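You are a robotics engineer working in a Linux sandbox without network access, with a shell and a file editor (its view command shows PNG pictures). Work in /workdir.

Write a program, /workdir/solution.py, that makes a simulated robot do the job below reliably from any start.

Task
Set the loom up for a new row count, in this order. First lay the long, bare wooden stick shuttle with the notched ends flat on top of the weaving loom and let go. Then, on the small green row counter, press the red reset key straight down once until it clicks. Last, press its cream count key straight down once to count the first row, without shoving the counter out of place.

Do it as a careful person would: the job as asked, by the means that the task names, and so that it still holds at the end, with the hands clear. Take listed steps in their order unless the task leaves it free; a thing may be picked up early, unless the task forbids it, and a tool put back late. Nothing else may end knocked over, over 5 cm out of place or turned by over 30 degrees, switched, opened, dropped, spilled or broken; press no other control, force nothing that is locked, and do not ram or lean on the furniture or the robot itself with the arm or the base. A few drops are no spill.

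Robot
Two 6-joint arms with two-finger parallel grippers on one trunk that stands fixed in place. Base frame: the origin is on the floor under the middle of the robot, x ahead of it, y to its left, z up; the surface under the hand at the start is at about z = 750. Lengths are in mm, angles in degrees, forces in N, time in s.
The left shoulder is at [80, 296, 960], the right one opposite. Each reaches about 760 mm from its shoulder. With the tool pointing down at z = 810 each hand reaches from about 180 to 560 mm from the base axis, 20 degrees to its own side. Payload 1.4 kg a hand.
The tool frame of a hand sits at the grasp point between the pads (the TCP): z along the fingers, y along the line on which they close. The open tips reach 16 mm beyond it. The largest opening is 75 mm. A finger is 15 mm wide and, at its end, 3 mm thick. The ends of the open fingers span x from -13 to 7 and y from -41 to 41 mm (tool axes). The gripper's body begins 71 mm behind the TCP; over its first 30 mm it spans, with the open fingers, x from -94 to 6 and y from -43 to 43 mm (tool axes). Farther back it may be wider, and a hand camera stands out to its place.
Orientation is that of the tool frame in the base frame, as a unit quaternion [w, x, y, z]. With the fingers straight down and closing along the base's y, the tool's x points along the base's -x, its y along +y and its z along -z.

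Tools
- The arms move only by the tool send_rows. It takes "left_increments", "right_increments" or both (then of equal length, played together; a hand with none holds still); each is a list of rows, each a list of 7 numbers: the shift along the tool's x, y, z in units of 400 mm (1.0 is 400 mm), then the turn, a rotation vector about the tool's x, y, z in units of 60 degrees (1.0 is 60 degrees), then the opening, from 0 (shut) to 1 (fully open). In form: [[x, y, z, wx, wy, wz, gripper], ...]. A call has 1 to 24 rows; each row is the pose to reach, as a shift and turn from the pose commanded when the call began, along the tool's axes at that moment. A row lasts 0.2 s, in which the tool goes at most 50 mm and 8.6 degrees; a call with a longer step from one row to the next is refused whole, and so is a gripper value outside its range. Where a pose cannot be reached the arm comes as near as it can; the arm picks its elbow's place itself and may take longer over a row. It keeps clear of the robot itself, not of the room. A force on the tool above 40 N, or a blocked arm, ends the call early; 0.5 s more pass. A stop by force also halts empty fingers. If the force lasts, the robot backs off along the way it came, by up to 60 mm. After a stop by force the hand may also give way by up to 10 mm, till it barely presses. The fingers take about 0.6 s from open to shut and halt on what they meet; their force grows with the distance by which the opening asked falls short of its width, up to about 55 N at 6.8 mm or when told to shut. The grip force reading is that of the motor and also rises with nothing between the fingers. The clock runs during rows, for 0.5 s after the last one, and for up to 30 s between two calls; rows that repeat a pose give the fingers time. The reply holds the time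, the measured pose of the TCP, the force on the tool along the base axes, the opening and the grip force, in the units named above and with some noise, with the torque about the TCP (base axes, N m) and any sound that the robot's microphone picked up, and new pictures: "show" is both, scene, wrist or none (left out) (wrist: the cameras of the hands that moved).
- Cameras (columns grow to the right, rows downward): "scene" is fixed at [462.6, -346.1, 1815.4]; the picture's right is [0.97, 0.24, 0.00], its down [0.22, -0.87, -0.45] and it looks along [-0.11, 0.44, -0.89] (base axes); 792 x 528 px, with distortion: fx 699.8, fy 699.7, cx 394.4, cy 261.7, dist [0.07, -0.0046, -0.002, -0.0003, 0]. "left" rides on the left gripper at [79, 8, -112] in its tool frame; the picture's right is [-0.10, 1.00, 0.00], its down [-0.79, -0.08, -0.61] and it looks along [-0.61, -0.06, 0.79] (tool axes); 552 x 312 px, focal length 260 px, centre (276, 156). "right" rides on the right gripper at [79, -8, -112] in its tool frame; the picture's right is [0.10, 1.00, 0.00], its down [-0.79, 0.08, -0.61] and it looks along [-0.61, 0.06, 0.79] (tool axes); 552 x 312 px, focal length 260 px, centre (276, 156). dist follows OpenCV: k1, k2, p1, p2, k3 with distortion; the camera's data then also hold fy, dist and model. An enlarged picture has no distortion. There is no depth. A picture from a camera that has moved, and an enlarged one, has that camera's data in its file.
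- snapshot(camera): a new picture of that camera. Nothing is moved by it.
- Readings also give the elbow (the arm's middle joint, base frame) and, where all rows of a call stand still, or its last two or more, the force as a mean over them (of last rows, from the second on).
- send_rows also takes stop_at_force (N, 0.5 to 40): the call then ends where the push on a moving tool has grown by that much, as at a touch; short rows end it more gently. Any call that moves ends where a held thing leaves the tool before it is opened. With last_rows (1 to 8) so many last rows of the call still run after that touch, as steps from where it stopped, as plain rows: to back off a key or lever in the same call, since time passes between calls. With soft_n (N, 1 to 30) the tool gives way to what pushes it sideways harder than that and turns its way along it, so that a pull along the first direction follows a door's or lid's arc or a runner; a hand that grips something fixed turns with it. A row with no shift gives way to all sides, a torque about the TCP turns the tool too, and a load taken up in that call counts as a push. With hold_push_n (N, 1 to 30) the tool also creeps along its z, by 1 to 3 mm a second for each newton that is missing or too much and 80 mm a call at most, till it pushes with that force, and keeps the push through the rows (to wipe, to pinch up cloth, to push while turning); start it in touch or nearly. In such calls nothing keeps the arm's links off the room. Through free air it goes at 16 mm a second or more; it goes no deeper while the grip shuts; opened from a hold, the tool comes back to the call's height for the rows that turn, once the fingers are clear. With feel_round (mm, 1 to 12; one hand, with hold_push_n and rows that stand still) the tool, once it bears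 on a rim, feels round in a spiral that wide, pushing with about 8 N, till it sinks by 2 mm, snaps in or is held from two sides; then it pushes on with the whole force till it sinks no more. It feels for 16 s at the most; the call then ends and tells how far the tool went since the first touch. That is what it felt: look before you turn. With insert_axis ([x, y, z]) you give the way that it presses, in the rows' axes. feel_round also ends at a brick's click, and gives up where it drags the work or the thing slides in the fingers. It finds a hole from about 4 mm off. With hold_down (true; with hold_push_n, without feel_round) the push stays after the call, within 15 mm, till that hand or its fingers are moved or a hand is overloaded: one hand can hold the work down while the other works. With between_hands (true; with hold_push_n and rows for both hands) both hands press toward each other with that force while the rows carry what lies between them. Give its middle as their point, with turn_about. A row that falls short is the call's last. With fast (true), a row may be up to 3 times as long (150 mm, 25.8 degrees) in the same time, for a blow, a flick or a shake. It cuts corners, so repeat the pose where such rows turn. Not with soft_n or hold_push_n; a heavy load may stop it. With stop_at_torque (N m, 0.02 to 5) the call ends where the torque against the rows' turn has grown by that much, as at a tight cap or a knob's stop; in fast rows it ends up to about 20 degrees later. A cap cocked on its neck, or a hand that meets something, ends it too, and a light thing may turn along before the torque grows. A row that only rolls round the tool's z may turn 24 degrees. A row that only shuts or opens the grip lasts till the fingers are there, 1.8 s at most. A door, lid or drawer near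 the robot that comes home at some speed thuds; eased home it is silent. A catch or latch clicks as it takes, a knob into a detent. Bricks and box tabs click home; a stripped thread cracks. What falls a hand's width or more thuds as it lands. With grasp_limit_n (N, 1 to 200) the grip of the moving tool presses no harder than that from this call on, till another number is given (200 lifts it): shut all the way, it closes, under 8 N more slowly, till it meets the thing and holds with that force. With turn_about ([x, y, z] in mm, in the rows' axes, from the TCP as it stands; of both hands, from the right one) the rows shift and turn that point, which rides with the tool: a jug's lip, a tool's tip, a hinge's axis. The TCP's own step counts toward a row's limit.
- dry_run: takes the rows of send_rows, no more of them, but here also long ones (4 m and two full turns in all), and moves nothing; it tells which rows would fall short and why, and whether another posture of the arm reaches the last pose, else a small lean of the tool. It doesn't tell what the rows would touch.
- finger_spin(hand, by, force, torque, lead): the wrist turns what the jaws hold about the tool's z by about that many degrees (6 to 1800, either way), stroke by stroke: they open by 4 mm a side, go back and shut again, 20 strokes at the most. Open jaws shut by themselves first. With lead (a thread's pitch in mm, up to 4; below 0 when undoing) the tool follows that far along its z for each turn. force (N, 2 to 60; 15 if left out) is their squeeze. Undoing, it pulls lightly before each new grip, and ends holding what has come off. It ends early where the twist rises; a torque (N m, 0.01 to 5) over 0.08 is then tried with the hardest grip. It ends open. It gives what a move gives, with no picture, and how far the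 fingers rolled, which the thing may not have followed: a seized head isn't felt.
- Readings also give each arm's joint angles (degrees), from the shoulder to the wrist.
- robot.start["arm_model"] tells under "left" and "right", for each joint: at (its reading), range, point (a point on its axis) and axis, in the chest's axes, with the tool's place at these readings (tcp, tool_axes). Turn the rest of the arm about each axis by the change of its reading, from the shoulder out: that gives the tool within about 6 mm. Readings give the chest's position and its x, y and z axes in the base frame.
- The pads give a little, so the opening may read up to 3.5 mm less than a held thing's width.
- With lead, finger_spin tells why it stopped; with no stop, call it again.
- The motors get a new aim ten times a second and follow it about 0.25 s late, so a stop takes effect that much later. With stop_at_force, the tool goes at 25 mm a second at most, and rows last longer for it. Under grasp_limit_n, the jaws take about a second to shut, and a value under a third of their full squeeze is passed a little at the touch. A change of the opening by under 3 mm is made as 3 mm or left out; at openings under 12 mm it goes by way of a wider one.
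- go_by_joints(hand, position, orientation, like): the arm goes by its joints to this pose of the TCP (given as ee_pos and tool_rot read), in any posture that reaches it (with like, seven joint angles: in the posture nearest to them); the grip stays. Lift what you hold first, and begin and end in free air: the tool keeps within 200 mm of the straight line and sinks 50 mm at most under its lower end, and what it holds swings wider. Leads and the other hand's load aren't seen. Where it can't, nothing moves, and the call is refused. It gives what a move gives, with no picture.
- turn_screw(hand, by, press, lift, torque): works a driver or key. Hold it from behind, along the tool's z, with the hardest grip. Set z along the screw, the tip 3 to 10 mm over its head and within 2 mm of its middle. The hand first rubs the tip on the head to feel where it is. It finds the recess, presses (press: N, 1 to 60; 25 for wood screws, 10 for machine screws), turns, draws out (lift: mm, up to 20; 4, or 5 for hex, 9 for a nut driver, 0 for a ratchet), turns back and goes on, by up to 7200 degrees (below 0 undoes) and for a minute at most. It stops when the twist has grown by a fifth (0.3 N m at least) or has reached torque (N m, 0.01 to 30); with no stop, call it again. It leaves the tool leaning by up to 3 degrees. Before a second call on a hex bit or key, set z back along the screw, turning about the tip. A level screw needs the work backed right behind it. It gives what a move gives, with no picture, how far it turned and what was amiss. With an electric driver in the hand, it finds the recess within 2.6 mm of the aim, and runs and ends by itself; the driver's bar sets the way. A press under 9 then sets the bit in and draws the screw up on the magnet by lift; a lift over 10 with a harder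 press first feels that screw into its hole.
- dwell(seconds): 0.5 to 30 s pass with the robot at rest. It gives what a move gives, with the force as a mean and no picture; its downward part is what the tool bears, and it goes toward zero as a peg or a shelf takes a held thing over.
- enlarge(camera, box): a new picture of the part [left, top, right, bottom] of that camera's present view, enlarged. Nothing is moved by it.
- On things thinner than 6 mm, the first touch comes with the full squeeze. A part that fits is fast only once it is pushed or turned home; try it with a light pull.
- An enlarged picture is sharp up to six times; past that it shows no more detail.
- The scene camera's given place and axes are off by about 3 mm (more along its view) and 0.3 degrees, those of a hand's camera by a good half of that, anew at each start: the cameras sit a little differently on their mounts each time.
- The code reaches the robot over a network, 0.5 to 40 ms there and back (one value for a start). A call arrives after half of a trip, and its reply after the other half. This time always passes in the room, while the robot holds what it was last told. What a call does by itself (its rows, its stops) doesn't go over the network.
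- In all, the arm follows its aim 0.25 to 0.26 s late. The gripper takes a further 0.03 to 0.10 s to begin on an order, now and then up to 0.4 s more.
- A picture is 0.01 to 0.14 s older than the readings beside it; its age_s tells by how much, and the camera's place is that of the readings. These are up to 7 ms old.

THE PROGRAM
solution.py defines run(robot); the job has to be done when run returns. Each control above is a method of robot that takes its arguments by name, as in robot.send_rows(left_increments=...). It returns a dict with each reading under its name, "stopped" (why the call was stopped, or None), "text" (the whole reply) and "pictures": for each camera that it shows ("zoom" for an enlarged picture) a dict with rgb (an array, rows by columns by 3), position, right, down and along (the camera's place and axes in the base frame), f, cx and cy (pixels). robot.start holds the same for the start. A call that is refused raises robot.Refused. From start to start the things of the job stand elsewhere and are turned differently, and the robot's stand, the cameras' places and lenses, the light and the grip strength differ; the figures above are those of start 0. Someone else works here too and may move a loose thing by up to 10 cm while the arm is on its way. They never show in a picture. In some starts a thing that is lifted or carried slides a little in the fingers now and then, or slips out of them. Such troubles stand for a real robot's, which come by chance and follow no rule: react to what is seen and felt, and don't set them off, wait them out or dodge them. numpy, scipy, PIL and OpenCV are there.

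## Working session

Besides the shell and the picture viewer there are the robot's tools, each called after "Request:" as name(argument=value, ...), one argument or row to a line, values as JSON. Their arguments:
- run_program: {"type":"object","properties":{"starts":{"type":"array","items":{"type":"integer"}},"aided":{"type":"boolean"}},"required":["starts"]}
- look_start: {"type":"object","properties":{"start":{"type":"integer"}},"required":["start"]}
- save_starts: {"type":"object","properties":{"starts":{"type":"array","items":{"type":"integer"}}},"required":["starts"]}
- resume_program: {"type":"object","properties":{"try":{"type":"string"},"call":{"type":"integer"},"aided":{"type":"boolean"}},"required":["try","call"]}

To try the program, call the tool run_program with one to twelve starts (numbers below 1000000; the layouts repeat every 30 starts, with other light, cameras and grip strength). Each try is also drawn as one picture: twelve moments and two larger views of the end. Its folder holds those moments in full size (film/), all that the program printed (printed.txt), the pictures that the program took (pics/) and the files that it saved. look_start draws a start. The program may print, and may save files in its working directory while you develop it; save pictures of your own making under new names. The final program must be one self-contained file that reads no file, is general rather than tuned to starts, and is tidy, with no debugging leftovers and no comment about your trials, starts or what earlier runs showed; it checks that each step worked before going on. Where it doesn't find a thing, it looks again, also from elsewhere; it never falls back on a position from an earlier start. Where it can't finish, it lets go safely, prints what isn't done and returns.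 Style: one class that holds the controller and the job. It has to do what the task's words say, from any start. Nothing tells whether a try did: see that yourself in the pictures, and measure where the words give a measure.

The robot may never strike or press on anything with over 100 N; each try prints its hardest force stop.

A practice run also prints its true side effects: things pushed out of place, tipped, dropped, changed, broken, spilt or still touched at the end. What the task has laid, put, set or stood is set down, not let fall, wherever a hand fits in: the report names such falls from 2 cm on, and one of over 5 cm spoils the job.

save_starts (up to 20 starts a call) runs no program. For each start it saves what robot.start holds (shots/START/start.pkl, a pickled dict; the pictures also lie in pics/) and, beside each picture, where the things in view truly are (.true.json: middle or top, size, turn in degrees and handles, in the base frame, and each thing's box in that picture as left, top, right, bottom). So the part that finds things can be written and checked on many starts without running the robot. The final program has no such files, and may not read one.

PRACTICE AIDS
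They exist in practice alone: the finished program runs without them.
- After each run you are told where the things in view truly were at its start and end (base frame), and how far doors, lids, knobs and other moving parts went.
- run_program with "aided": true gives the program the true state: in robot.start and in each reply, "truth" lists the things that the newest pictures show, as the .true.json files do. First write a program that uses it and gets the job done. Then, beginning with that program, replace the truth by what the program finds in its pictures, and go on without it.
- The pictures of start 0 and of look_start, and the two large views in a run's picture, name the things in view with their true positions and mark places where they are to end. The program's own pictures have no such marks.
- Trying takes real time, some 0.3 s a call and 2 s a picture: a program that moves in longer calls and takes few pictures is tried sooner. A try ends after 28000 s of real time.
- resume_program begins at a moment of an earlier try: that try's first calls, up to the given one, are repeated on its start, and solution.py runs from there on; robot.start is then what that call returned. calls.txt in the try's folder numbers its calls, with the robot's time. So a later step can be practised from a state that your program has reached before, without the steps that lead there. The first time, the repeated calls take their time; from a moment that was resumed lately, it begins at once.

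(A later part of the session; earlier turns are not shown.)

View /workdir/dev/g0.png

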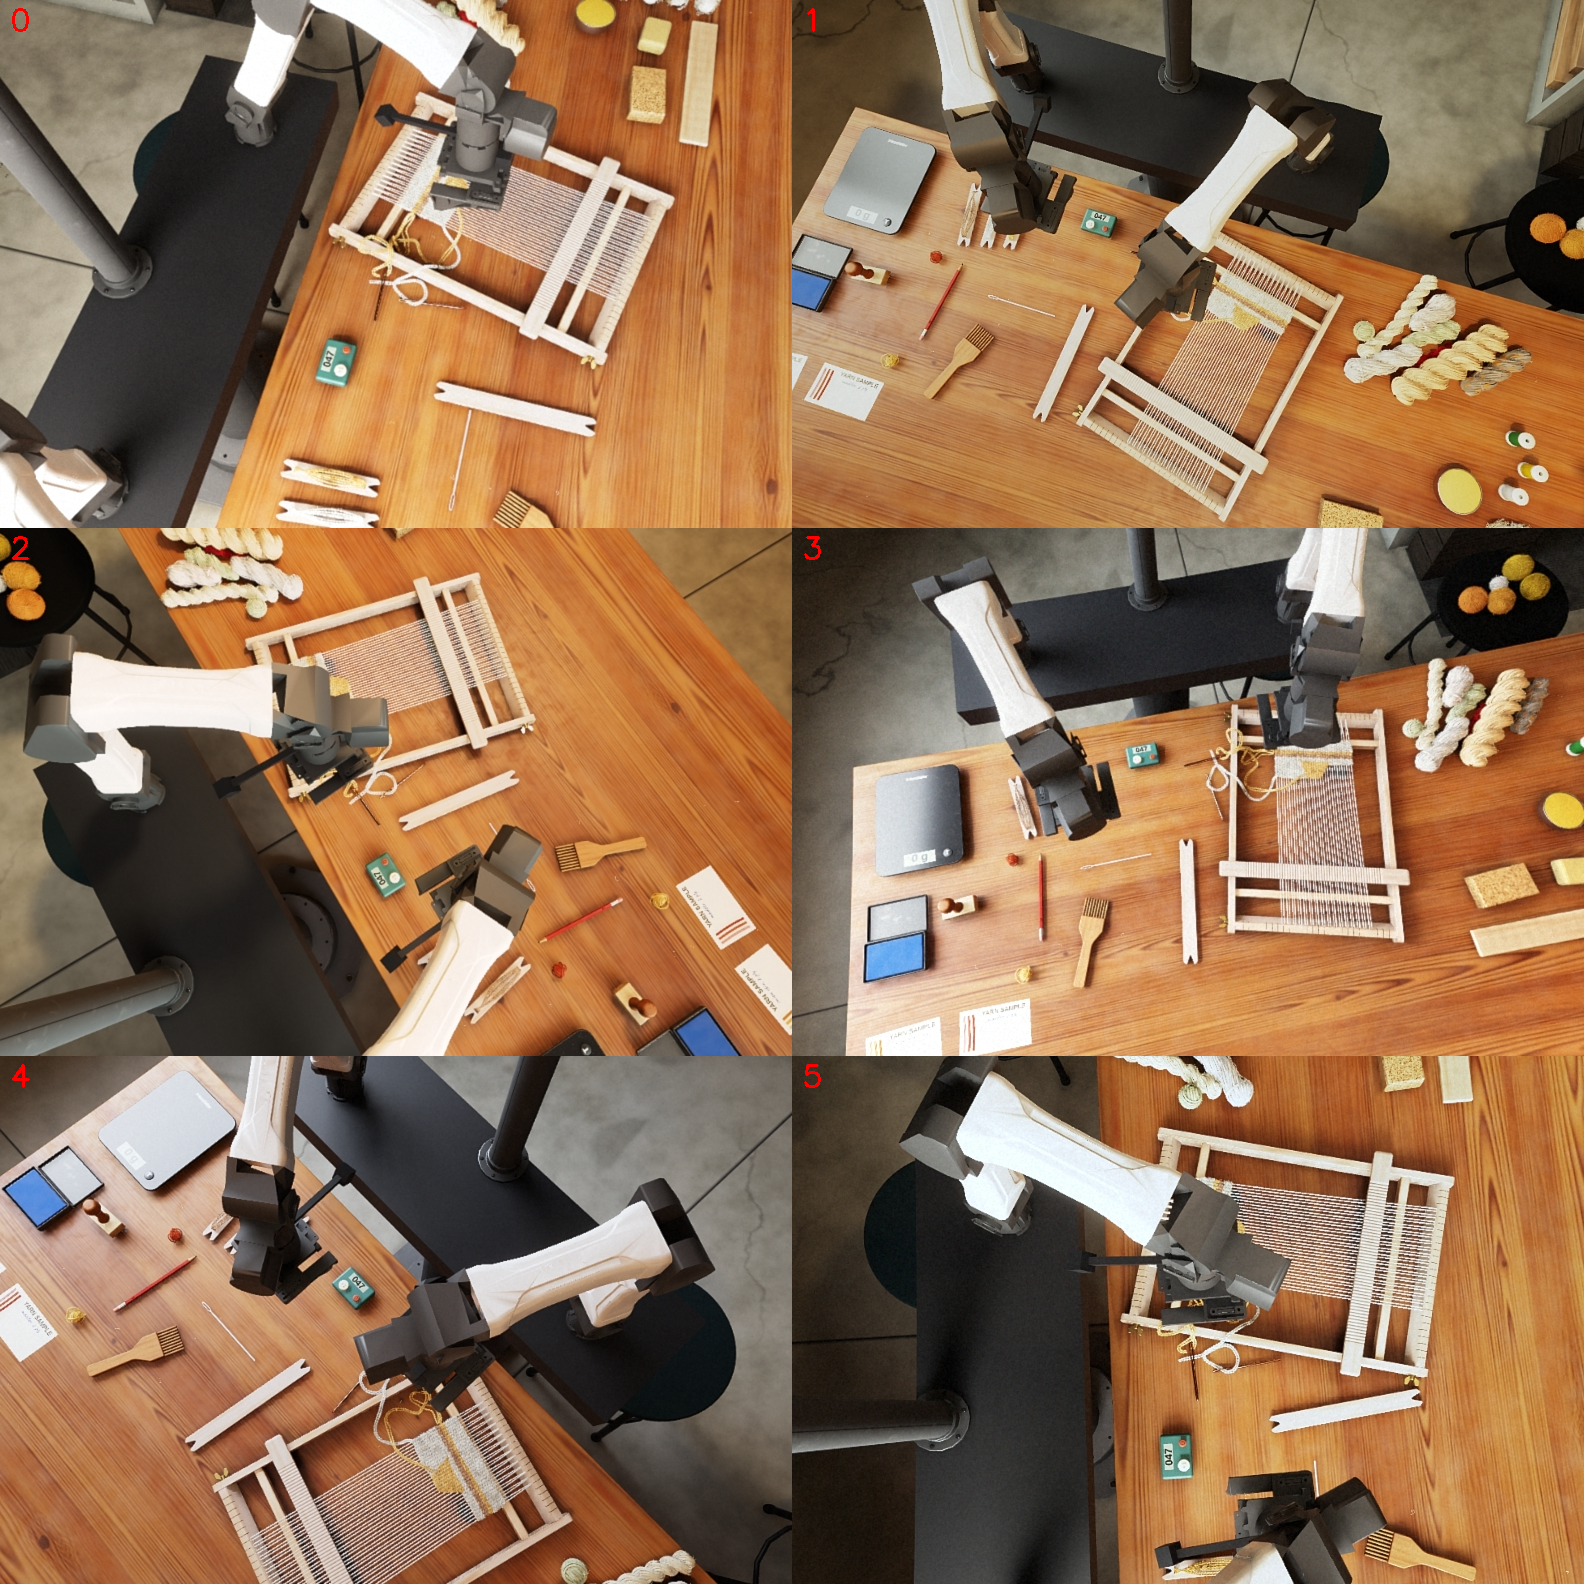

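View /workdir/dev/g4.png

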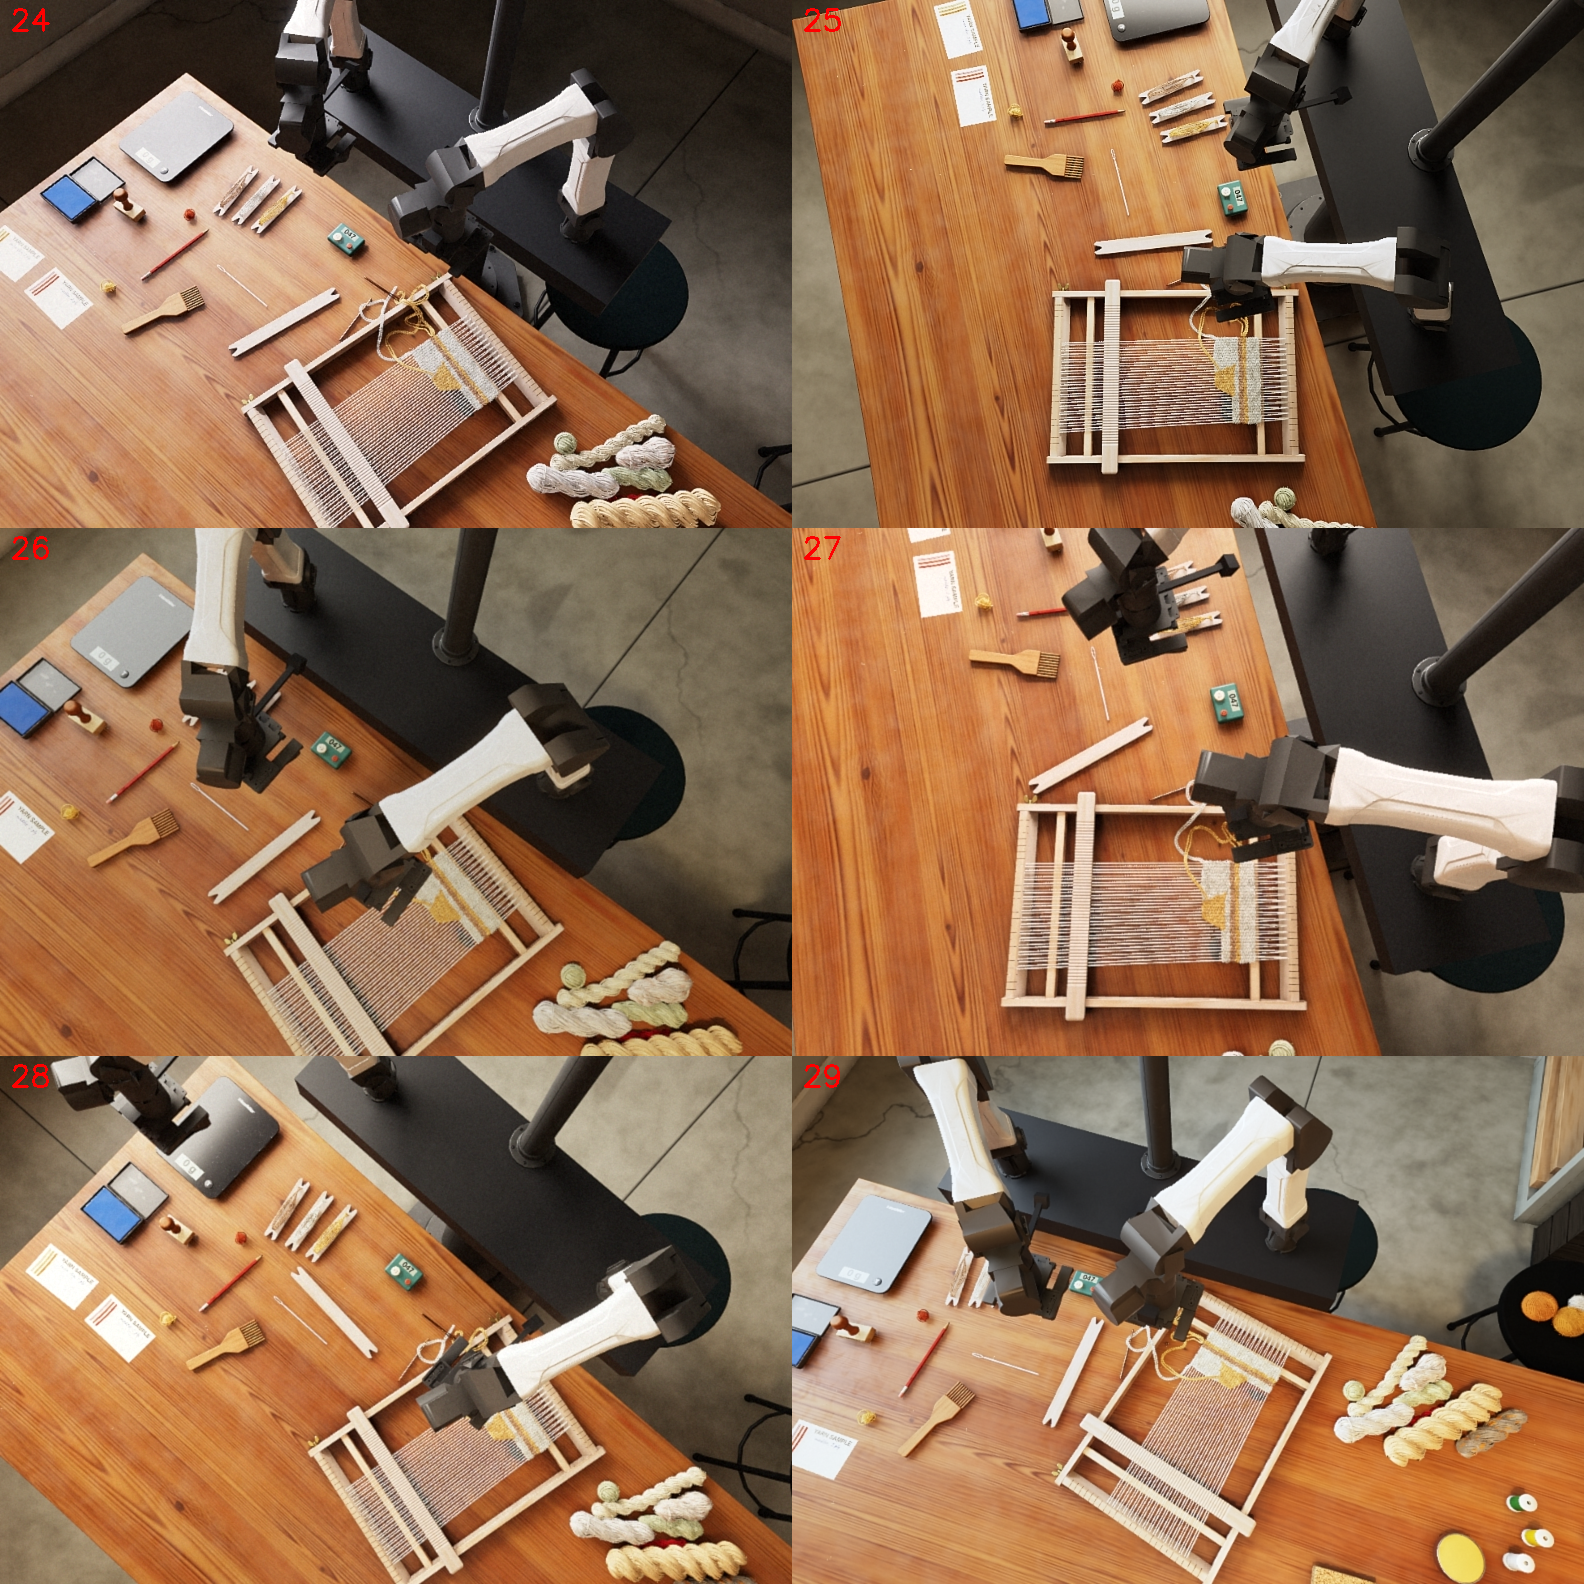

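```bash
cd /workdir; cat > dev/lib.py <<'E'
import numpy as np, cv2, pickle, json
from scipy.spatial.transform import Rotation as Rot
def q2R(q): return Rot.from_quat([q[1],q[2],q[3],q[0]]).as_matrix()
def down(yaw,pitch=0):
    return Rot.from_euler('z',yaw,degrees=True).as_matrix()@Rot.from_euler('y',-pitch,degrees=True).as_matrix()@np.diag([-1.,1,-1])
def project(c,P):
    P=np.asarray(P,float); d=P-np.asarray(c['position'])
    z=d@np.asarray(c['along']); x=d@np.asarray(c['right'])/z; y=d@np.asarray(c['down'])/z
    if c.get('dist') is not None:
        k1,k2,p1,p2,k3=c['dist']; r2=x*x+y*y; g=1+k1*r2+k2*r2**2+k3*r2**3
        x,y=x*g+2*p1*x*y+p2*(r2+2*x*x), y*g+p1*(r2+2*y*y)+2*p2*x*y
    return np.stack([c['cx']+c['f']*x,c['cy']+c.get('fy',c['f'])*y],-1)
class Arm:
    def __init__(s,robot):
        s.r=robot; s.last=robot.start; s.g={'left':1.,'right':1.}; s.log=[]
    def pose(s,h): return np.array(s.last[h+'_ee_pos']),q2R(s.last[h+'_tool_rot'])
    def go(s,h,p,R=None,g=None,step=40,hold=0,**kw):
        p0,R0=s.pose(h)
        if R is None: R=R0
        if g is not None: s.g[h]=g
        d=R0.T@(np.array(p)-p0); w=Rot.from_matrix(R0.T@R).as_rotvec(degrees=True)
        n=int(max(1,np.ceil(np.linalg.norm(d)/step),np.ceil(np.linalg.norm(w)/8)))
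        rows=[[*(d*i/n/400),*(w*i/n/60),s.g[h]] for i in range(1,n+1)]
        rows+=[rows[-1]]*hold
        s.last=s.r.send_rows(**{h+'_increments':[[float(v) for v in r] for r in rows]},**kw)
        p1,R1=s.pose(h)
        print(h,'aim',np.round(p,1),'got',p1,'rot err',Rot.from_matrix(R1@R.T).as_rotvec(degrees=True).round(1),'F',s.last[h+'_wrist_force'],s.last['stopped'],'t',s.last['time_s'])
        s.log.append(s.last)
        return s.last
    def keep(s,x): s.log.append(x); return x
    def save(s): pickle.dump(s.log,open('log.pkl','wb'))
E
cat dev/lib.py > solution.py; cat >> solution.py <<'E'
def run(robot):
    a=Arm(robot)
    print(robot.start['truth'] if 0 else [ (t['name'],t['centre']) for t in robot.start['truth']])
    T={t['name']:t for t in robot.start['truth']}
    r=a.go('left',[300,480,980],down(0))
    print(r['text']); print(r.keys())
    sc=robot.start['pictures']['scene']
    k=np.array(T['row counter reset key']['centre']); c=np.array(T['row counter count key']['centre'])
    u=project(sc,(k+c)/2)
    r=a.keep(robot.enlarge(camera='scene',box=[int(u[0]-66),int(u[1]-44),int(u[0]+66),int(u[1]+44)]))
    print(r['text']); print({k:v for k,v in r['pictures']['zoom'].items() if k!='rgb'},r['pictures']['zoom']['rgb'].shape)
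    u=project(sc,T['weaving loom']['centre'])
    a.keep(robot.enlarge(camera='scene',box=[int(u[0]-210),int(u[1]-140),int(u[0]+210),int(u[1]+140)]))
    a.go('right',k+[0,0,100],down(0),g=0)
    a.go('right',k+[0,0,100],down(0),g=0,show='both')
    r=a.go('right',k+[0,0,40],down(0),g=0)
    r=a.go('right',k+[0,0,40],down(0),g=0,show='both')
    print(r['text'])
    r=a.keep(robot.enlarge(camera='right',box=[184,80,368,184]))
    print({k:v for k,v in r['pictures']['zoom'].items() if k!='rgb'},r['pictures']['zoom']['rgb'].shape)
    a.go('right',k+[0,0,150],down(0),g=1)
    s=np.array(T['long stick shuttle']['centre'])
    a.go('right',[400,-300,950],down(0),g=1)
    a.go('left',s+[0,0,150],down(0),g=1)
    a.go('left',s+[0,0,150],down(0),g=1,show='both')
    a.go('left',s+[0,0,50],down(0),g=1)
    a.go('left',s+[0,0,50],down(0),g=1,show='both')
    a.save()
E
```

```text
(no output)
```

Request:
run_program(
  starts=[0],
  aided=true,
)

```text
start 0: the program ran to its end; ended at 17 s after 14 calls; force stops 0; side effects: none; picture: runs/003_start0/film.png
truly, at the start (base frame, mm): long stick shuttle middle [574.0, -32.0, 753.0], turned -180.0 degrees; weaving loom middle [494.0, 294.0, 763.0], turned -14.0 degrees; row counter reset key middle [301.0, -10.0, 771.0], slid to -0.0 (shut 0.0, open 2.0); row counter count key middle [301.0, -44.0, 771.0], slid to -0.0 (shut 0.0, open 2.0); yellow weft yarn middle [353.0, 199.0, 766.0]; yellow weft yarn middle [352.0, 200.0, 766.0]; yellow weft yarn middle [330.0, 195.0, 768.0]; yellow weft yarn middle [327.0, 196.0, 768.0]; yellow weft yarn middle [341.0, 211.0, 759.0]; yellow weft yarn middle [338.0, 215.0, 758.0]; white weft yarn middle [385.0, 155.0, 757.0]; white weft yarn middle [383.0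, 154.0, 757.0]; copper weaving needle middle [413.0, 107.0, 752.0], turned 6.0 degrees; warp thread middle [550.0, 212.0, 773.0]; warp thread middle [551.0, 217.0, 773.0]; warp thread middle [553.0, 223.0, 773.0]
truly, at the end (base frame, mm): long stick shuttle middle [574.0, -32.0, 753.0], turned -180.0 degrees; weaving loom middle [494.0, 294.0, 763.0], turned -14.0 degrees; row counter reset key middle [301.0, -10.0, 771.0], slid to -0.0 (shut 0.0, open 2.0); row counter count key middle [301.0, -44.0, 771.0], slid to -0.0 (shut 0.0, open 2.0); copper weaving needle middle [413.0, 107.0, 752.0], turned 6.0 degrees; warp thread middle [550.0, 212.0, 773.0]; warp thread middle [551.0, 217.0, 773.0]; white weft yarn middle [385.0, 155.0, 757.0]; white weft yarn middle [383.0, 154.0, 757.0]; warp thread middle [553.0, 223.0, 773.0]; warp thread middle [555.0, 227.0, 773.0]; warp thread middle [556.0, 233.0, 773.0]; warp thread middle [558.0, 238.0, 773.0]; warp thread middle [560.0, 243.0, 773.0]; warp thread middle [561.0, 248.0, 773.0]; small shuttle with beige yarn middle [354.0, -304.0, 755.0], turned -170.0 degrees
truly, parts that move: row counter reset key slides from 0 (shut) to 2 (open) mm: -0 at the start, -0 to -0 on the way, -0 at the end; row counter count key slides from 0 (shut) to 2 (open) mm: -0 at the start, -0 to -0 on the way, -0 at the end; kitchen scale tare button slides from 0 (shut) to 2 (open) mm: -0 at the start, -0 to -0 on the way, -0 at the end; cloth beam wing nut turns from 0 (shut) to 180 (open) degrees: 0 at the start, 0 to 0 on the way, 0 at the end
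angles', 'right_elbow', "left joints allow a turn about the tool's z of", 'chest position', 'chest axes', 'truth', 'pictures'])
5.96 times; it has an f, cx and cy of its own
{'position': array([ 462.6, -346.1, 1815.4]), 'right': array([0.9702, 0.2423, 0.    ]), 'down': array([ 0.2166, -0.8672, -0.4485]), 'along': array([-0.1087,  0.4351, -0.8938]), 'f': 4171.3, 'cx': 701.4, 'cy': -335.1, 'age_s': 0.041} (524, 792, 3)
right aim [301. -10. 871.] got [298.6 -10.6 871.3] rot err [0.5 0.1 0.1] F [-6.0, -6.5, -0.5] None t 6.3
right aim [301. -10. 871.] got [302.  -10.2 871. ] rot err [-0.1 -0.2  0.1] F [-5.4, -5.4, -0.6] None t 7.0
right aim [301. -10. 811.] got [304.1  -7.4 815.3] rot err [ 0.2 -0.3 -0.1] F [0.7, 0.8, 1.7] None t 8.1
right aim [301. -10. 811.] got [300.2 -10.2 811.1] rot err [-0.2  0.1  0. ] F [0.7, 0.1, 1.6] None t 8.8
time_s: 8.8
left_ee_pos: [299.0, 481.2, 983.3]
left_tool_rot: [0.003, -0.003, 1.0, 0.005]
left_wrist_force: [-2.4, -2.6, -1.0]
left_ft_torque: [0.04, -0.08, 0.02]
left_grip_width: 74.9
left_finger_force: 0.0
left_joint angles: [-32.5, 13.5, 0.0, 88.6, 77.3, 90.4, -32.1]
left_elbow: [129.0, 343.9, 1217.1]
right_ee_pos: [300.2, -10.2, 811.1]
right_tool_rot: [-0.001, 0.0, 1.0, -0.002]
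right_wrist_force: [0.7, 0.1, 1.6]
right_ft_torque: [-0.03, -0.01, 0.02]
right_grip_width: 0.0
right_finger_force: 39.3
right_joint angles: [45.6, 38.1, 0.0, 93.1, 48.9, 90.1, 45.6]
right_elbow: [187.9, -169.0, 1168.1]
right joints allow a turn about the tool's z of: [70.0, -170.0]
chest position: [-0.1, 0.2, 960.0]
chest axes: [[1.0, 0.0, 0.0], [0.0, 1.0, 0.0], [0.0, 0.0, 1.0]]
{'position': array([221.1, -17.8, 923. ]), 'right': array([-0.0972,  0.9953, -0.0024]), 'down': array([0.7883, 0.0783, 0.6102]), 'along': array([ 0.6076,  0.0574, -0.7923]), 'f': 780.1, 'cx': 276.0, 'cy': 228.0, 'age_s': 0.024} (312, 552, 3)
right aim [301. -10. 921.] got [300.1 -13.3 910.3] rot err [-1.1  1.1 -0.1] F [2.2, 3.1, -0.9] None t 10.0
right aim [ 400 -300  950] got [ 400.2 -295.2  953.5] rot err [ 0.6 -0.9 -0.2] F [-6.7, -0.6, -1.9] None t 12.2
left aim [574. -32. 903.] got [469.8 154.4 934.9] rot err [-0.5 -0.1 -0.2] F [-0.9, -0.3, -0.6] None t 14.7
left aim [574. -32. 903.] got [472.5 151.5 935. ] rot err [-0.7 -0.8 -0.1] F [6.8, -0.7, 2.4] None t 15.4
left aim [574. -32. 803.] got [477.7 135.3 920.1] rot err [-0.8 -0.7 -0.3] F [-5.8, 2.9, -0.5] None t 16.2
left aim [574. -32. 803.] got [481.1 128.8 915.2] rot err [-0.9 -0.8 -0.2] F [-0.3, -0.3, 1.6] None t 17.0
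```

```bash
cd /workdir; ls -R runs/003_start0 | head -50; cat runs/003_start0/calls.txt; head -24 runs/003_start0/printed.txt | cut -c1-600; python3 -c "
import pickle,glob
L=pickle.load(open(glob.glob('runs/003_start0/**/log.pkl',recursive=True)[0],'rb'))
print(L[-4]['text'])
print(L[-1]['text'])
"
```

```text
runs/003_start0:
calls.txt
film
film.png
log.pkl
pics
printed.txt
solution.py

runs/003_start0/film:
00_0s.png
01_6s.png
02_6s.png
03_7s.png
04_9s.png
05_9s.png
06_15s.png
07_15s.png
08_15s.png
09_17s.png
10_17s.png
11_17s.png

runs/003_start0/pics:
000_left.json
000_left.png
000_right.json
000_right.png
000_scene.json
000_scene.png
002_zoom.json
002_zoom.png
003_zoom.json
003_zoom.png
006_right.json
006_right.png
006_scene.json
006_scene.png
008_right.json
008_right.png
008_scene.json
008_scene.png
009_zoom.json
009_zoom.png
014_left.json
014_left.png
014_scene.json
014_scene.png
016_left.json
016_left.png
1 2.7 s send_rows
2 2.7 s enlarge
3 3.3 s enlarge
4 6.3 s send_rows
5 7.0 s send_rows
6 8.1 s send_rows
7 8.8 s send_rows
8 8.9 s enlarge
9 10.0 s send_rows
10 12.2 s send_rows
11 14.7 s send_rows
12 15.4 s send_rows
13 16.2 s send_rows
14 17.0 s send_rows
[('long stick shuttle', [574.0, -32.0, 753.0]), ('weaving loom', [494.0, 294.0, 763.0]), ('row counter reset key', [301.0, -10.0, 771.0]), ('row counter count key', [301.0, -44.0, 771.0]), ('yellow weft yarn', [353.0, 199.0, 766.0]), ('yellow weft yarn', [352.0, 200.0, 766.0]), ('yellow weft yarn', [330.0, 195.0, 768.0]), ('yellow weft yarn', [327.0, 196.0, 768.0]), ('yellow weft yarn', [341.0, 211.0, 759.0]), ('yellow weft yarn', [338.0, 215.0, 758.0]), ('white weft yarn', [385.0, 155.0, 757.0]), ('white weft yarn', [383.0, 154.0, 757.0]), ('copper weaving needle', [413.0, 107.0, 752.0]), ('w
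left aim [300 480 980] got [298.8 481.  983.2] rot err [ 0.6 -0.2  0.3] F [-3.7, -3.1, -1.6] None t 2.7
time_s: 2.7
left_ee_pos: [298.8, 481.0, 983.2]
left_tool_rot: [0.002, -0.003, 1.0, 0.005]
left_wrist_force: [-3.7, -3.1, -1.6]
left_ft_torque: [0.06, -0.01, 0.08]
left_grip_width: 74.9
left_finger_force: 0.1
left_joint angles: [-32.5, 13.5, 0.0, 88.7, 77.3, 90.4, -32.1]
left_elbow: [129.0, 343.9, 1217.1]
right_ee_pos: [279.7, -435.2, 978.6]
right_tool_rot: [0.0, 0.001, 1.0, -0.004]
right_wrist_force: [-0.1, 0.4, 0.2]
right_ft_torque: [0.0, 0.03, -0.01]
right_grip_width: 74.9
right_finger_force: 0.1
right_joint angles: [-26.9, 5.1, 0.0, 99.6, 75.1, 90.5, -26.7]
right_elbow: [99.0, -320.1, 1223.1]
left joints allow a turn about the tool's z of: [80.0, -160.0]
chest position: [-0.1, 0.2, 960.0]
chest axes: [[1.0, 0.0, 0.0], [0.0, 1.0, 0.0], [0.0, 0.0, 1.0]]
dict_keys(['stopped', 'text', 'time_s', 'left_ee_pos', 'left_tool_rot', 'left_wrist_force', 'left_ft_torque', 'left_grip_width', 'left_finger_force', 'left_joint angles', 'left_elbow', 'right_ee_pos', 'right_tool_rot', 'right_wrist_force', 'right_ft_torque', 'right_grip_width', 'right_finger_force', 'right_joint angles', 'right_elbow', "left joints allow a turn about the tool's z of", 'chest position', 'chest axes', 'truth', 'pictures'])
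5.96 times; it has an f, cx and cy of its own
time_s: 14.7
left_ee_pos: [469.8, 154.4, 934.9]
left_tool_rot: [0.001, 0.002, 1.0, -0.004]
left_wrist_force: [-0.9, -0.3, -0.6]
left_ft_torque: [-0.05, 0.08, -0.04]
left_grip_width: 74.9
left_finger_force: 0.1
left_joint angles: [17.7, 52.4, 0.0, 38.9, 88.4, 89.5, 17.3]
left_elbow: [277.8, 230.2, 1121.1]
left hand out of reach, approached as far as the arm can: row 10 (row 10: joint 4 at its end (1 is at the shoulder); short by 21.0 mm and 0.0 degrees)
right_ee_pos: [400.1, -295.7, 953.8]
right_tool_rot: [0.008, 0.003, 1.0, 0.005]
right_wrist_force: [-5.3, 0.2, -1.5]
right_ft_torque: [-0.03, 0.0, -0.02]
right_grip_width: 74.9
right_finger_force: 0.1
right_joint angles: [0.4, 24.2, 0.0, 80.9, 73.9, 89.5, 0.7]
right_elbow: [188.1, -299.0, 1201.1]
left joints allow a turn about the tool's z of: [140.0, -100.0]
chest position: [-0.1, 0.2, 960.0]
chest axes: [[1.0, -0.0001, 0.0], [0.0001, 1.0, 0.0], [0.0, 0.0, 1.0]]
time_s: 17.0
left_ee_pos: [481.1, 128.8, 915.2]
left_tool_rot: [0.007, 0.002, 1.0, -0.008]
left_wrist_force: [-0.3, -0.3, 1.6]
left_ft_torque: [0.02, 0.11, -0.04]
left_grip_width: 74.9
left_finger_force: 0.0
left_joint angles: [20.0, 59.0, 0.0, 31.0, 89.0, 89.4, 19.8]
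left_elbow: [291.0, 216.0, 1096.0]
left hand out of reach, approached as far as the arm can: row 1 (row 1: joint 4 at its end (1 is at the shoulder); short by 28.0 mm and 0.0 degrees)
right_ee_pos: [400.2, -295.5, 953.8]
right_tool_rot: [0.008, 0.003, 1.0, 0.005]
right_wrist_force: [-4.8, 0.0, -1.3]
right_ft_torque: [-0.06, -0.04, -0.04]
right_grip_width: 74.9
right_finger_force: 0.1
right_joint angles: [0.4, 24.2, 0.0, 80.9, 73.9, 89.5, 0.7]
right_elbow: [188.1, -299.0, 1201.1]
left joints allow a turn about the tool's z of: [140.0, -100.0]
chest position: [-0.1, 0.2, 960.0]
chest axes: [[1.0, 0.0, 0.0], [0.0, 1.0, 0.0], [0.0, 0.0, 1.0]]
```

```bash
cd /workdir; python3 -c "
from PIL import Image
import numpy as np
p='runs/003_start0/pics/'
a=Image.open(p+'002_zoom.png');b=Image.open(p+'003_zoom.png')
W=Image.new('RGB',(1656,840))
W.paste(a,(0,0));W.paste(b,(800,0))
for i,n in enumerate(['006_right','008_right','009_zoom']): W.paste(Image.open(p+n+'.png'),(552*i,528))
W.save('dev/v.png')"
```

```text
(no output)
```

View /workdir/dev/v.png

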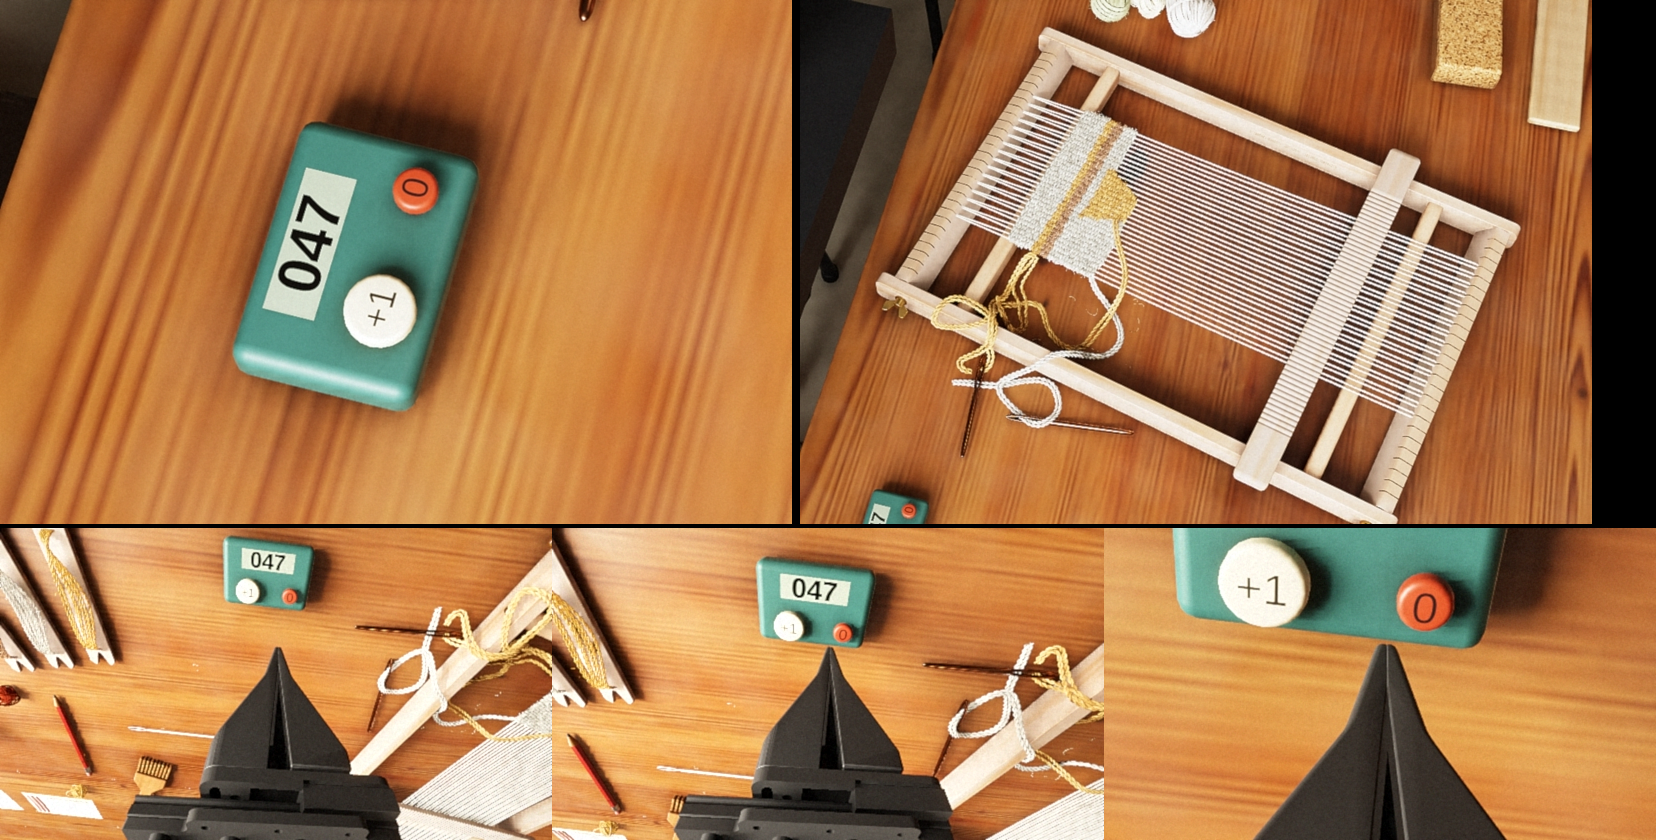

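```bash
cd /workdir; cat > dev/kin.py <<'E'
from lib import *
class Kin:
    def __init__(s,start,h):
        m=start['arm_model'][h]; s.idx=[0,1,3,4,5,6]
        C=np.array(start['chest axes']).T; c=np.array(start['chest position'])
        s.at=np.array(m['at'])[s.idx]; s.rng=np.array(m['range'])[s.idx]
        s.pt=np.array(m['point'])[s.idx]@C.T+c; s.ax=np.array(m['axis'])[s.idx]@C.T
        s.ax/=np.linalg.norm(s.ax,axis=1)[:,None]
        s.p=C@np.array(m['tcp'])+c; s.R=Rot.from_matrix(C@np.array(m['tool_axes']).T).as_matrix()
    def fk(s,q):
        R=np.eye(3); t=np.zeros(3); A=[];P=[]
        for i in range(6):
            A.append(R@s.ax[i]); P.append(R@s.pt[i]+t)
            Ri=cv2.Rodrigues(s.ax[i]*np.radians(q[i]-s.at[i]))[0]
            t=R@(s.pt[i]-Ri@s.pt[i])+t; R=R@Ri
        p=R@s.p+t; A=np.array(A);P=np.array(P)
        J=np.vstack([np.cross(A,p-P).T,A.T])
        return p,R@s.R,J
    def ik(s,p,R,q=None,margin=3):
        q=s.at.copy() if q is None else np.array(q,float)
        for it in range(60):
            p0,R0,J=s.fk(q)
            e=np.r_[p-p0,200*cv2.Rodrigues(R@R0.T)[0].ravel()]
            if np.linalg.norm(e)<.05: break
            J=J*np.r_[1,1,1,200,200,200][:,None]
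            dq=np.degrees(np.linalg.solve(J.T@J+25*np.eye(6),J.T@e))
            dq*=min(1,20/np.abs(dq).max())
            q=np.clip(q+dq,s.rng[:,0]+margin,s.rng[:,1]-margin)
        return q,np.linalg.norm(e)
def load(s):
    d=pickle.load(open(f'/workdir/shots/{s}/start.pkl','rb')); t={}
    for c in ('scene','left','right'):
        for x in json.load(open(f'/workdir/shots/{s}/pics/000_{c}.true.json'))['things']: t[x['name']]=x
    return d,t
E
cat > dev/reach.py <<'E'
from kin import *
L=pickle.load(open('/workdir/runs/003_start0/log.pkl','rb'))
d,t=load(0)
for r in L:
    for h in ('left','right'):
        if h+'_ee_pos' in r:
            k=Kin(d,h); p,R,J=k.fk(np.array(r[h+'_joint angles'])[k.idx]); print(h,(p-r[h+'_ee_pos']).round(1),Rot.from_matrix(R@q2R(r[h+'_tool_rot']).T).as_rotvec(degrees=True).round(2),end=' ')
    print()
for s in range(30):
    d,t=load(s); sh=t['long stick shuttle']; yaw=(sh['yaw']+90)%180-90
    if abs(yaw)>60: yaw=-abs(yaw) if yaw<0 else yaw-180
    u=np.array([np.cos(np.radians(yaw)),np.sin(np.radians(yaw)),0])
    out=[]
    for h in ('left','right'):
        k=Kin(d,h)
        for off in (0,40,80):
            best=None
            for pitch in range(0,61,5):
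                if all(k.ik(np.array(sh['centre'])-off*u+[0,0,z],down(yaw,pitch))[1]<1 for z in (10,70)): best=pitch;break
            out.append(best)
    print(s,sh['centre'],yaw,out)
E
cd dev; python3 reach.py
```

```text
left [-0.4  0.5 -0.2] [0.03 0.03 0.08] right [ 0.2  0.2 -0.1] [-0.07  0.05 -0.06] 


left [-0.4  0.1 -0.3] [0.03 0.15 0.08] right [ 0.1  0.2 -0.1] [ 0.03 -0.03  0.01] 
left [-0.2  0.5  0.1] [0.08 0.06 0.08] right [-0.2  0.5 -0.5] [-0.03  0.09  0.01] 
left [-0.2  0.5  0.1] [0.08 0.06 0.08] right [-0.5  0.1 -0.1] [-0.09  0.07  0.04] 
left [-0.3  0.5  0.1] [0.08 0.06 0.08] right [0.2 0.6 0. ] [ 0.09 -0.11  0.02] 

left [-0.3  0.4  0. ] [0.08 0.06 0.08] right [-0.4 -0.  -0. ] [-0.14 -0.02  0.04] 
left [-0.4  0.4  0. ] [0.08 0.06 0.08] right [-0.   0.5 -0.1] [-0.06  0.03  0.06] 
left [-0.3 -0.   0.1] [-0.1  -0.01 -0.15] right [0.5 0.4 0. ] [-0.06 -0.07  0.07] 
left [ 0.   0.  -0.2] [-0.09  0.01 -0.07] right [0.4 0.3 0. ] [-0.06 -0.07  0.07] 
left [-0.6  0.5 -0. ] [0.04 0.01 0.06] right [0.4 0.2 0. ] [-0.06 -0.07  0.07] 
left [-0.3  0.7 -0.1] [0.02 0.08 0.05] right [0.4 0.2 0. ] [-0.06 -0.07  0.07] 
0 [574.0, -32.0, 753.0] 0.0 [35, 30, 20, 25, 20, 10]
1 [591.0, -47.0, 753.0] -4.0 [40, 35, 25, 30, 20, 10]
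2 [535.0, 17.0, 753.0] -8.0 [20, 10, 0, 25, 20, 10]
3 [616.0, -43.0, 753.0] -9.0 [45, 35, 25, 35, 30, 20]
4 [566.0, 3.0, 753.0] -7.0 [30, 20, 10, 30, 25, 15]
5 [566.0, -25.0, 753.0] 7.0 [35, 25, 20, 25, 15, 5]
6 [415.0, -51.0, 753.0] 10.0 [5, 0, 0, 0, 0, 0]
7 [509.0, -38.0, 753.0] 3.0 [25, 15, 5, 10, 0, 0]
8 [531.0, -53.0, 753.0] 15.0 [35, 30, 20, 15, 5, 0]
9 [525.0, -47.0, 753.0] -3.0 [30, 20, 10, 15, 5, 0]
10 [446.0, -58.0, 753.0] 12.0 [15, 5, 0, 0, 0, 0]
11 [456.0, -39.0, 753.0] 1.0 [10, 0, 0, 0, 0, 0]
12 [574.0, -57.0, 753.0] -9.0 [40, 30, 20, 25, 15, 5]
13 [507.0, -33.0, 753.0] 8.0 [25, 15, 5, 10, 0, 0]
14 [502.0, -40.0, 753.0] -1.0 [20, 15, 5, 10, 0, 0]
15 [533.0, -53.0, 753.0] -15.0 [30, 20, 10, 15, 5, 0]
16 [433.0, -33.0, 753.0] 3.0 [5, 0, 0, 0, 0, 0]
17 [505.0, -58.0, 753.0] 4.0 [25, 20, 10, 10, 0, 0]
18 [490.0, -56.0, 753.0] -6.0 [20, 15, 5, 5, 0, 0]
19 [519.0, -38.0, 753.0] 5.0 [25, 15, 10, 15, 5, 0]
20 [480.0, 11.0, 753.0] 6.0 [10, 0, 0, 10, 5, 0]
21 [597.0, -35.0, 753.0] 11.0 [45, 40, 30, 30, 20, 10]
22 [636.0, -55.0, 753.0] -3.0 [55, 45, 35, 40, 30, 20]
23 [508.0, -45.0, 753.0] -4.0 [25, 15, 5, 10, 0, 0]
24 [560.0, -48.0, 753.0] -17.0 [35, 25, 15, 25, 15, 5]
25 [523.0, 19.0, 753.0] -8.0 [15, 5, 0, 25, 15, 5]
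26 [476.0, -40.0, 753.0] -11.0 [15, 5, 0, 0, 0, 0]
27 [553.0, -42.0, 753.0] 17.0 [40, 35, 25, 20, 10, 0]
28 [450.0, -83.0, 753.0] -95.0 [20, 10, 0, None, None, None]
29 [429.0, -33.0, 753.0] -3.0 [5, 0, 0, 0, 0, 0]
```

```bash
cd /workdir; cat dev/lib.py > solution.py; cat >> solution.py <<'E'
def run(robot):
    a=Arm(robot)
    T={t['name']:t for t in robot.start['truth']}
    a.go('left',[230,540,960],down(30))
    r=a.go('right',[230,-540,960],down(-30),show='scene')
    T.update({t['name']:t for t in r['truth']})
    sc=r['pictures']['scene']
    s=np.array(T['long stick shuttle']['centre']); L=np.array(T['weaving loom']['centre'])
    for c in (s,L):
        u=project(sc,c); u=np.clip(u,[198,132],[792-198,528-132])
        a.keep(robot.enlarge(camera='scene',box=[int(u[0]-198),int(u[1]-132),int(u[0]+198),int(u[1]+132)]))
    k=np.array(T['row counter count key']['centre'])+[0,34,0]
    a.go('right',[330,-250,930],down(0),g=0)
    for d,yaw,pitch in (([0,0,110],0,0),([0,0,45],0,0),([0,0,45],40,0),([100,0,60],20,15),([150,-50,60],0,25)):
        a.go('right',k+d,down(yaw,pitch)); a.go('right',k+d,down(yaw,pitch),show='wrist')
    a.go('right',[330,-250,930],down(0))
    a.go('right',[230,-540,960],down(-30))
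    a.go('left',[380,200,930],down(0,10),g=.6)
    yaw=(T['long stick shuttle']['yaw']+90)%180-90
    g=np.array([min(s[0]-40,490),s[1],0])
    for p,y,pitch in ((g+[-60,20,900],yaw,20),(g+[0,0,840],yaw,25),(g+[0,0,790],yaw,25),(g+[0,0,850],yaw,25),(L+[0,-100,90],-50,25),(L+[10,40,90],-104,25),(L+[10,40,55],-104,25),(L+[10,40,90],-104,0),(L+[0,0,90],-14,0),(L+[-10,-40,90],76,20)):
        a.go('left',p,down(y,pitch)); a.go('left',p,down(y,pitch),show='wrist')
    a.save()
E
```

```text
(no output)
```

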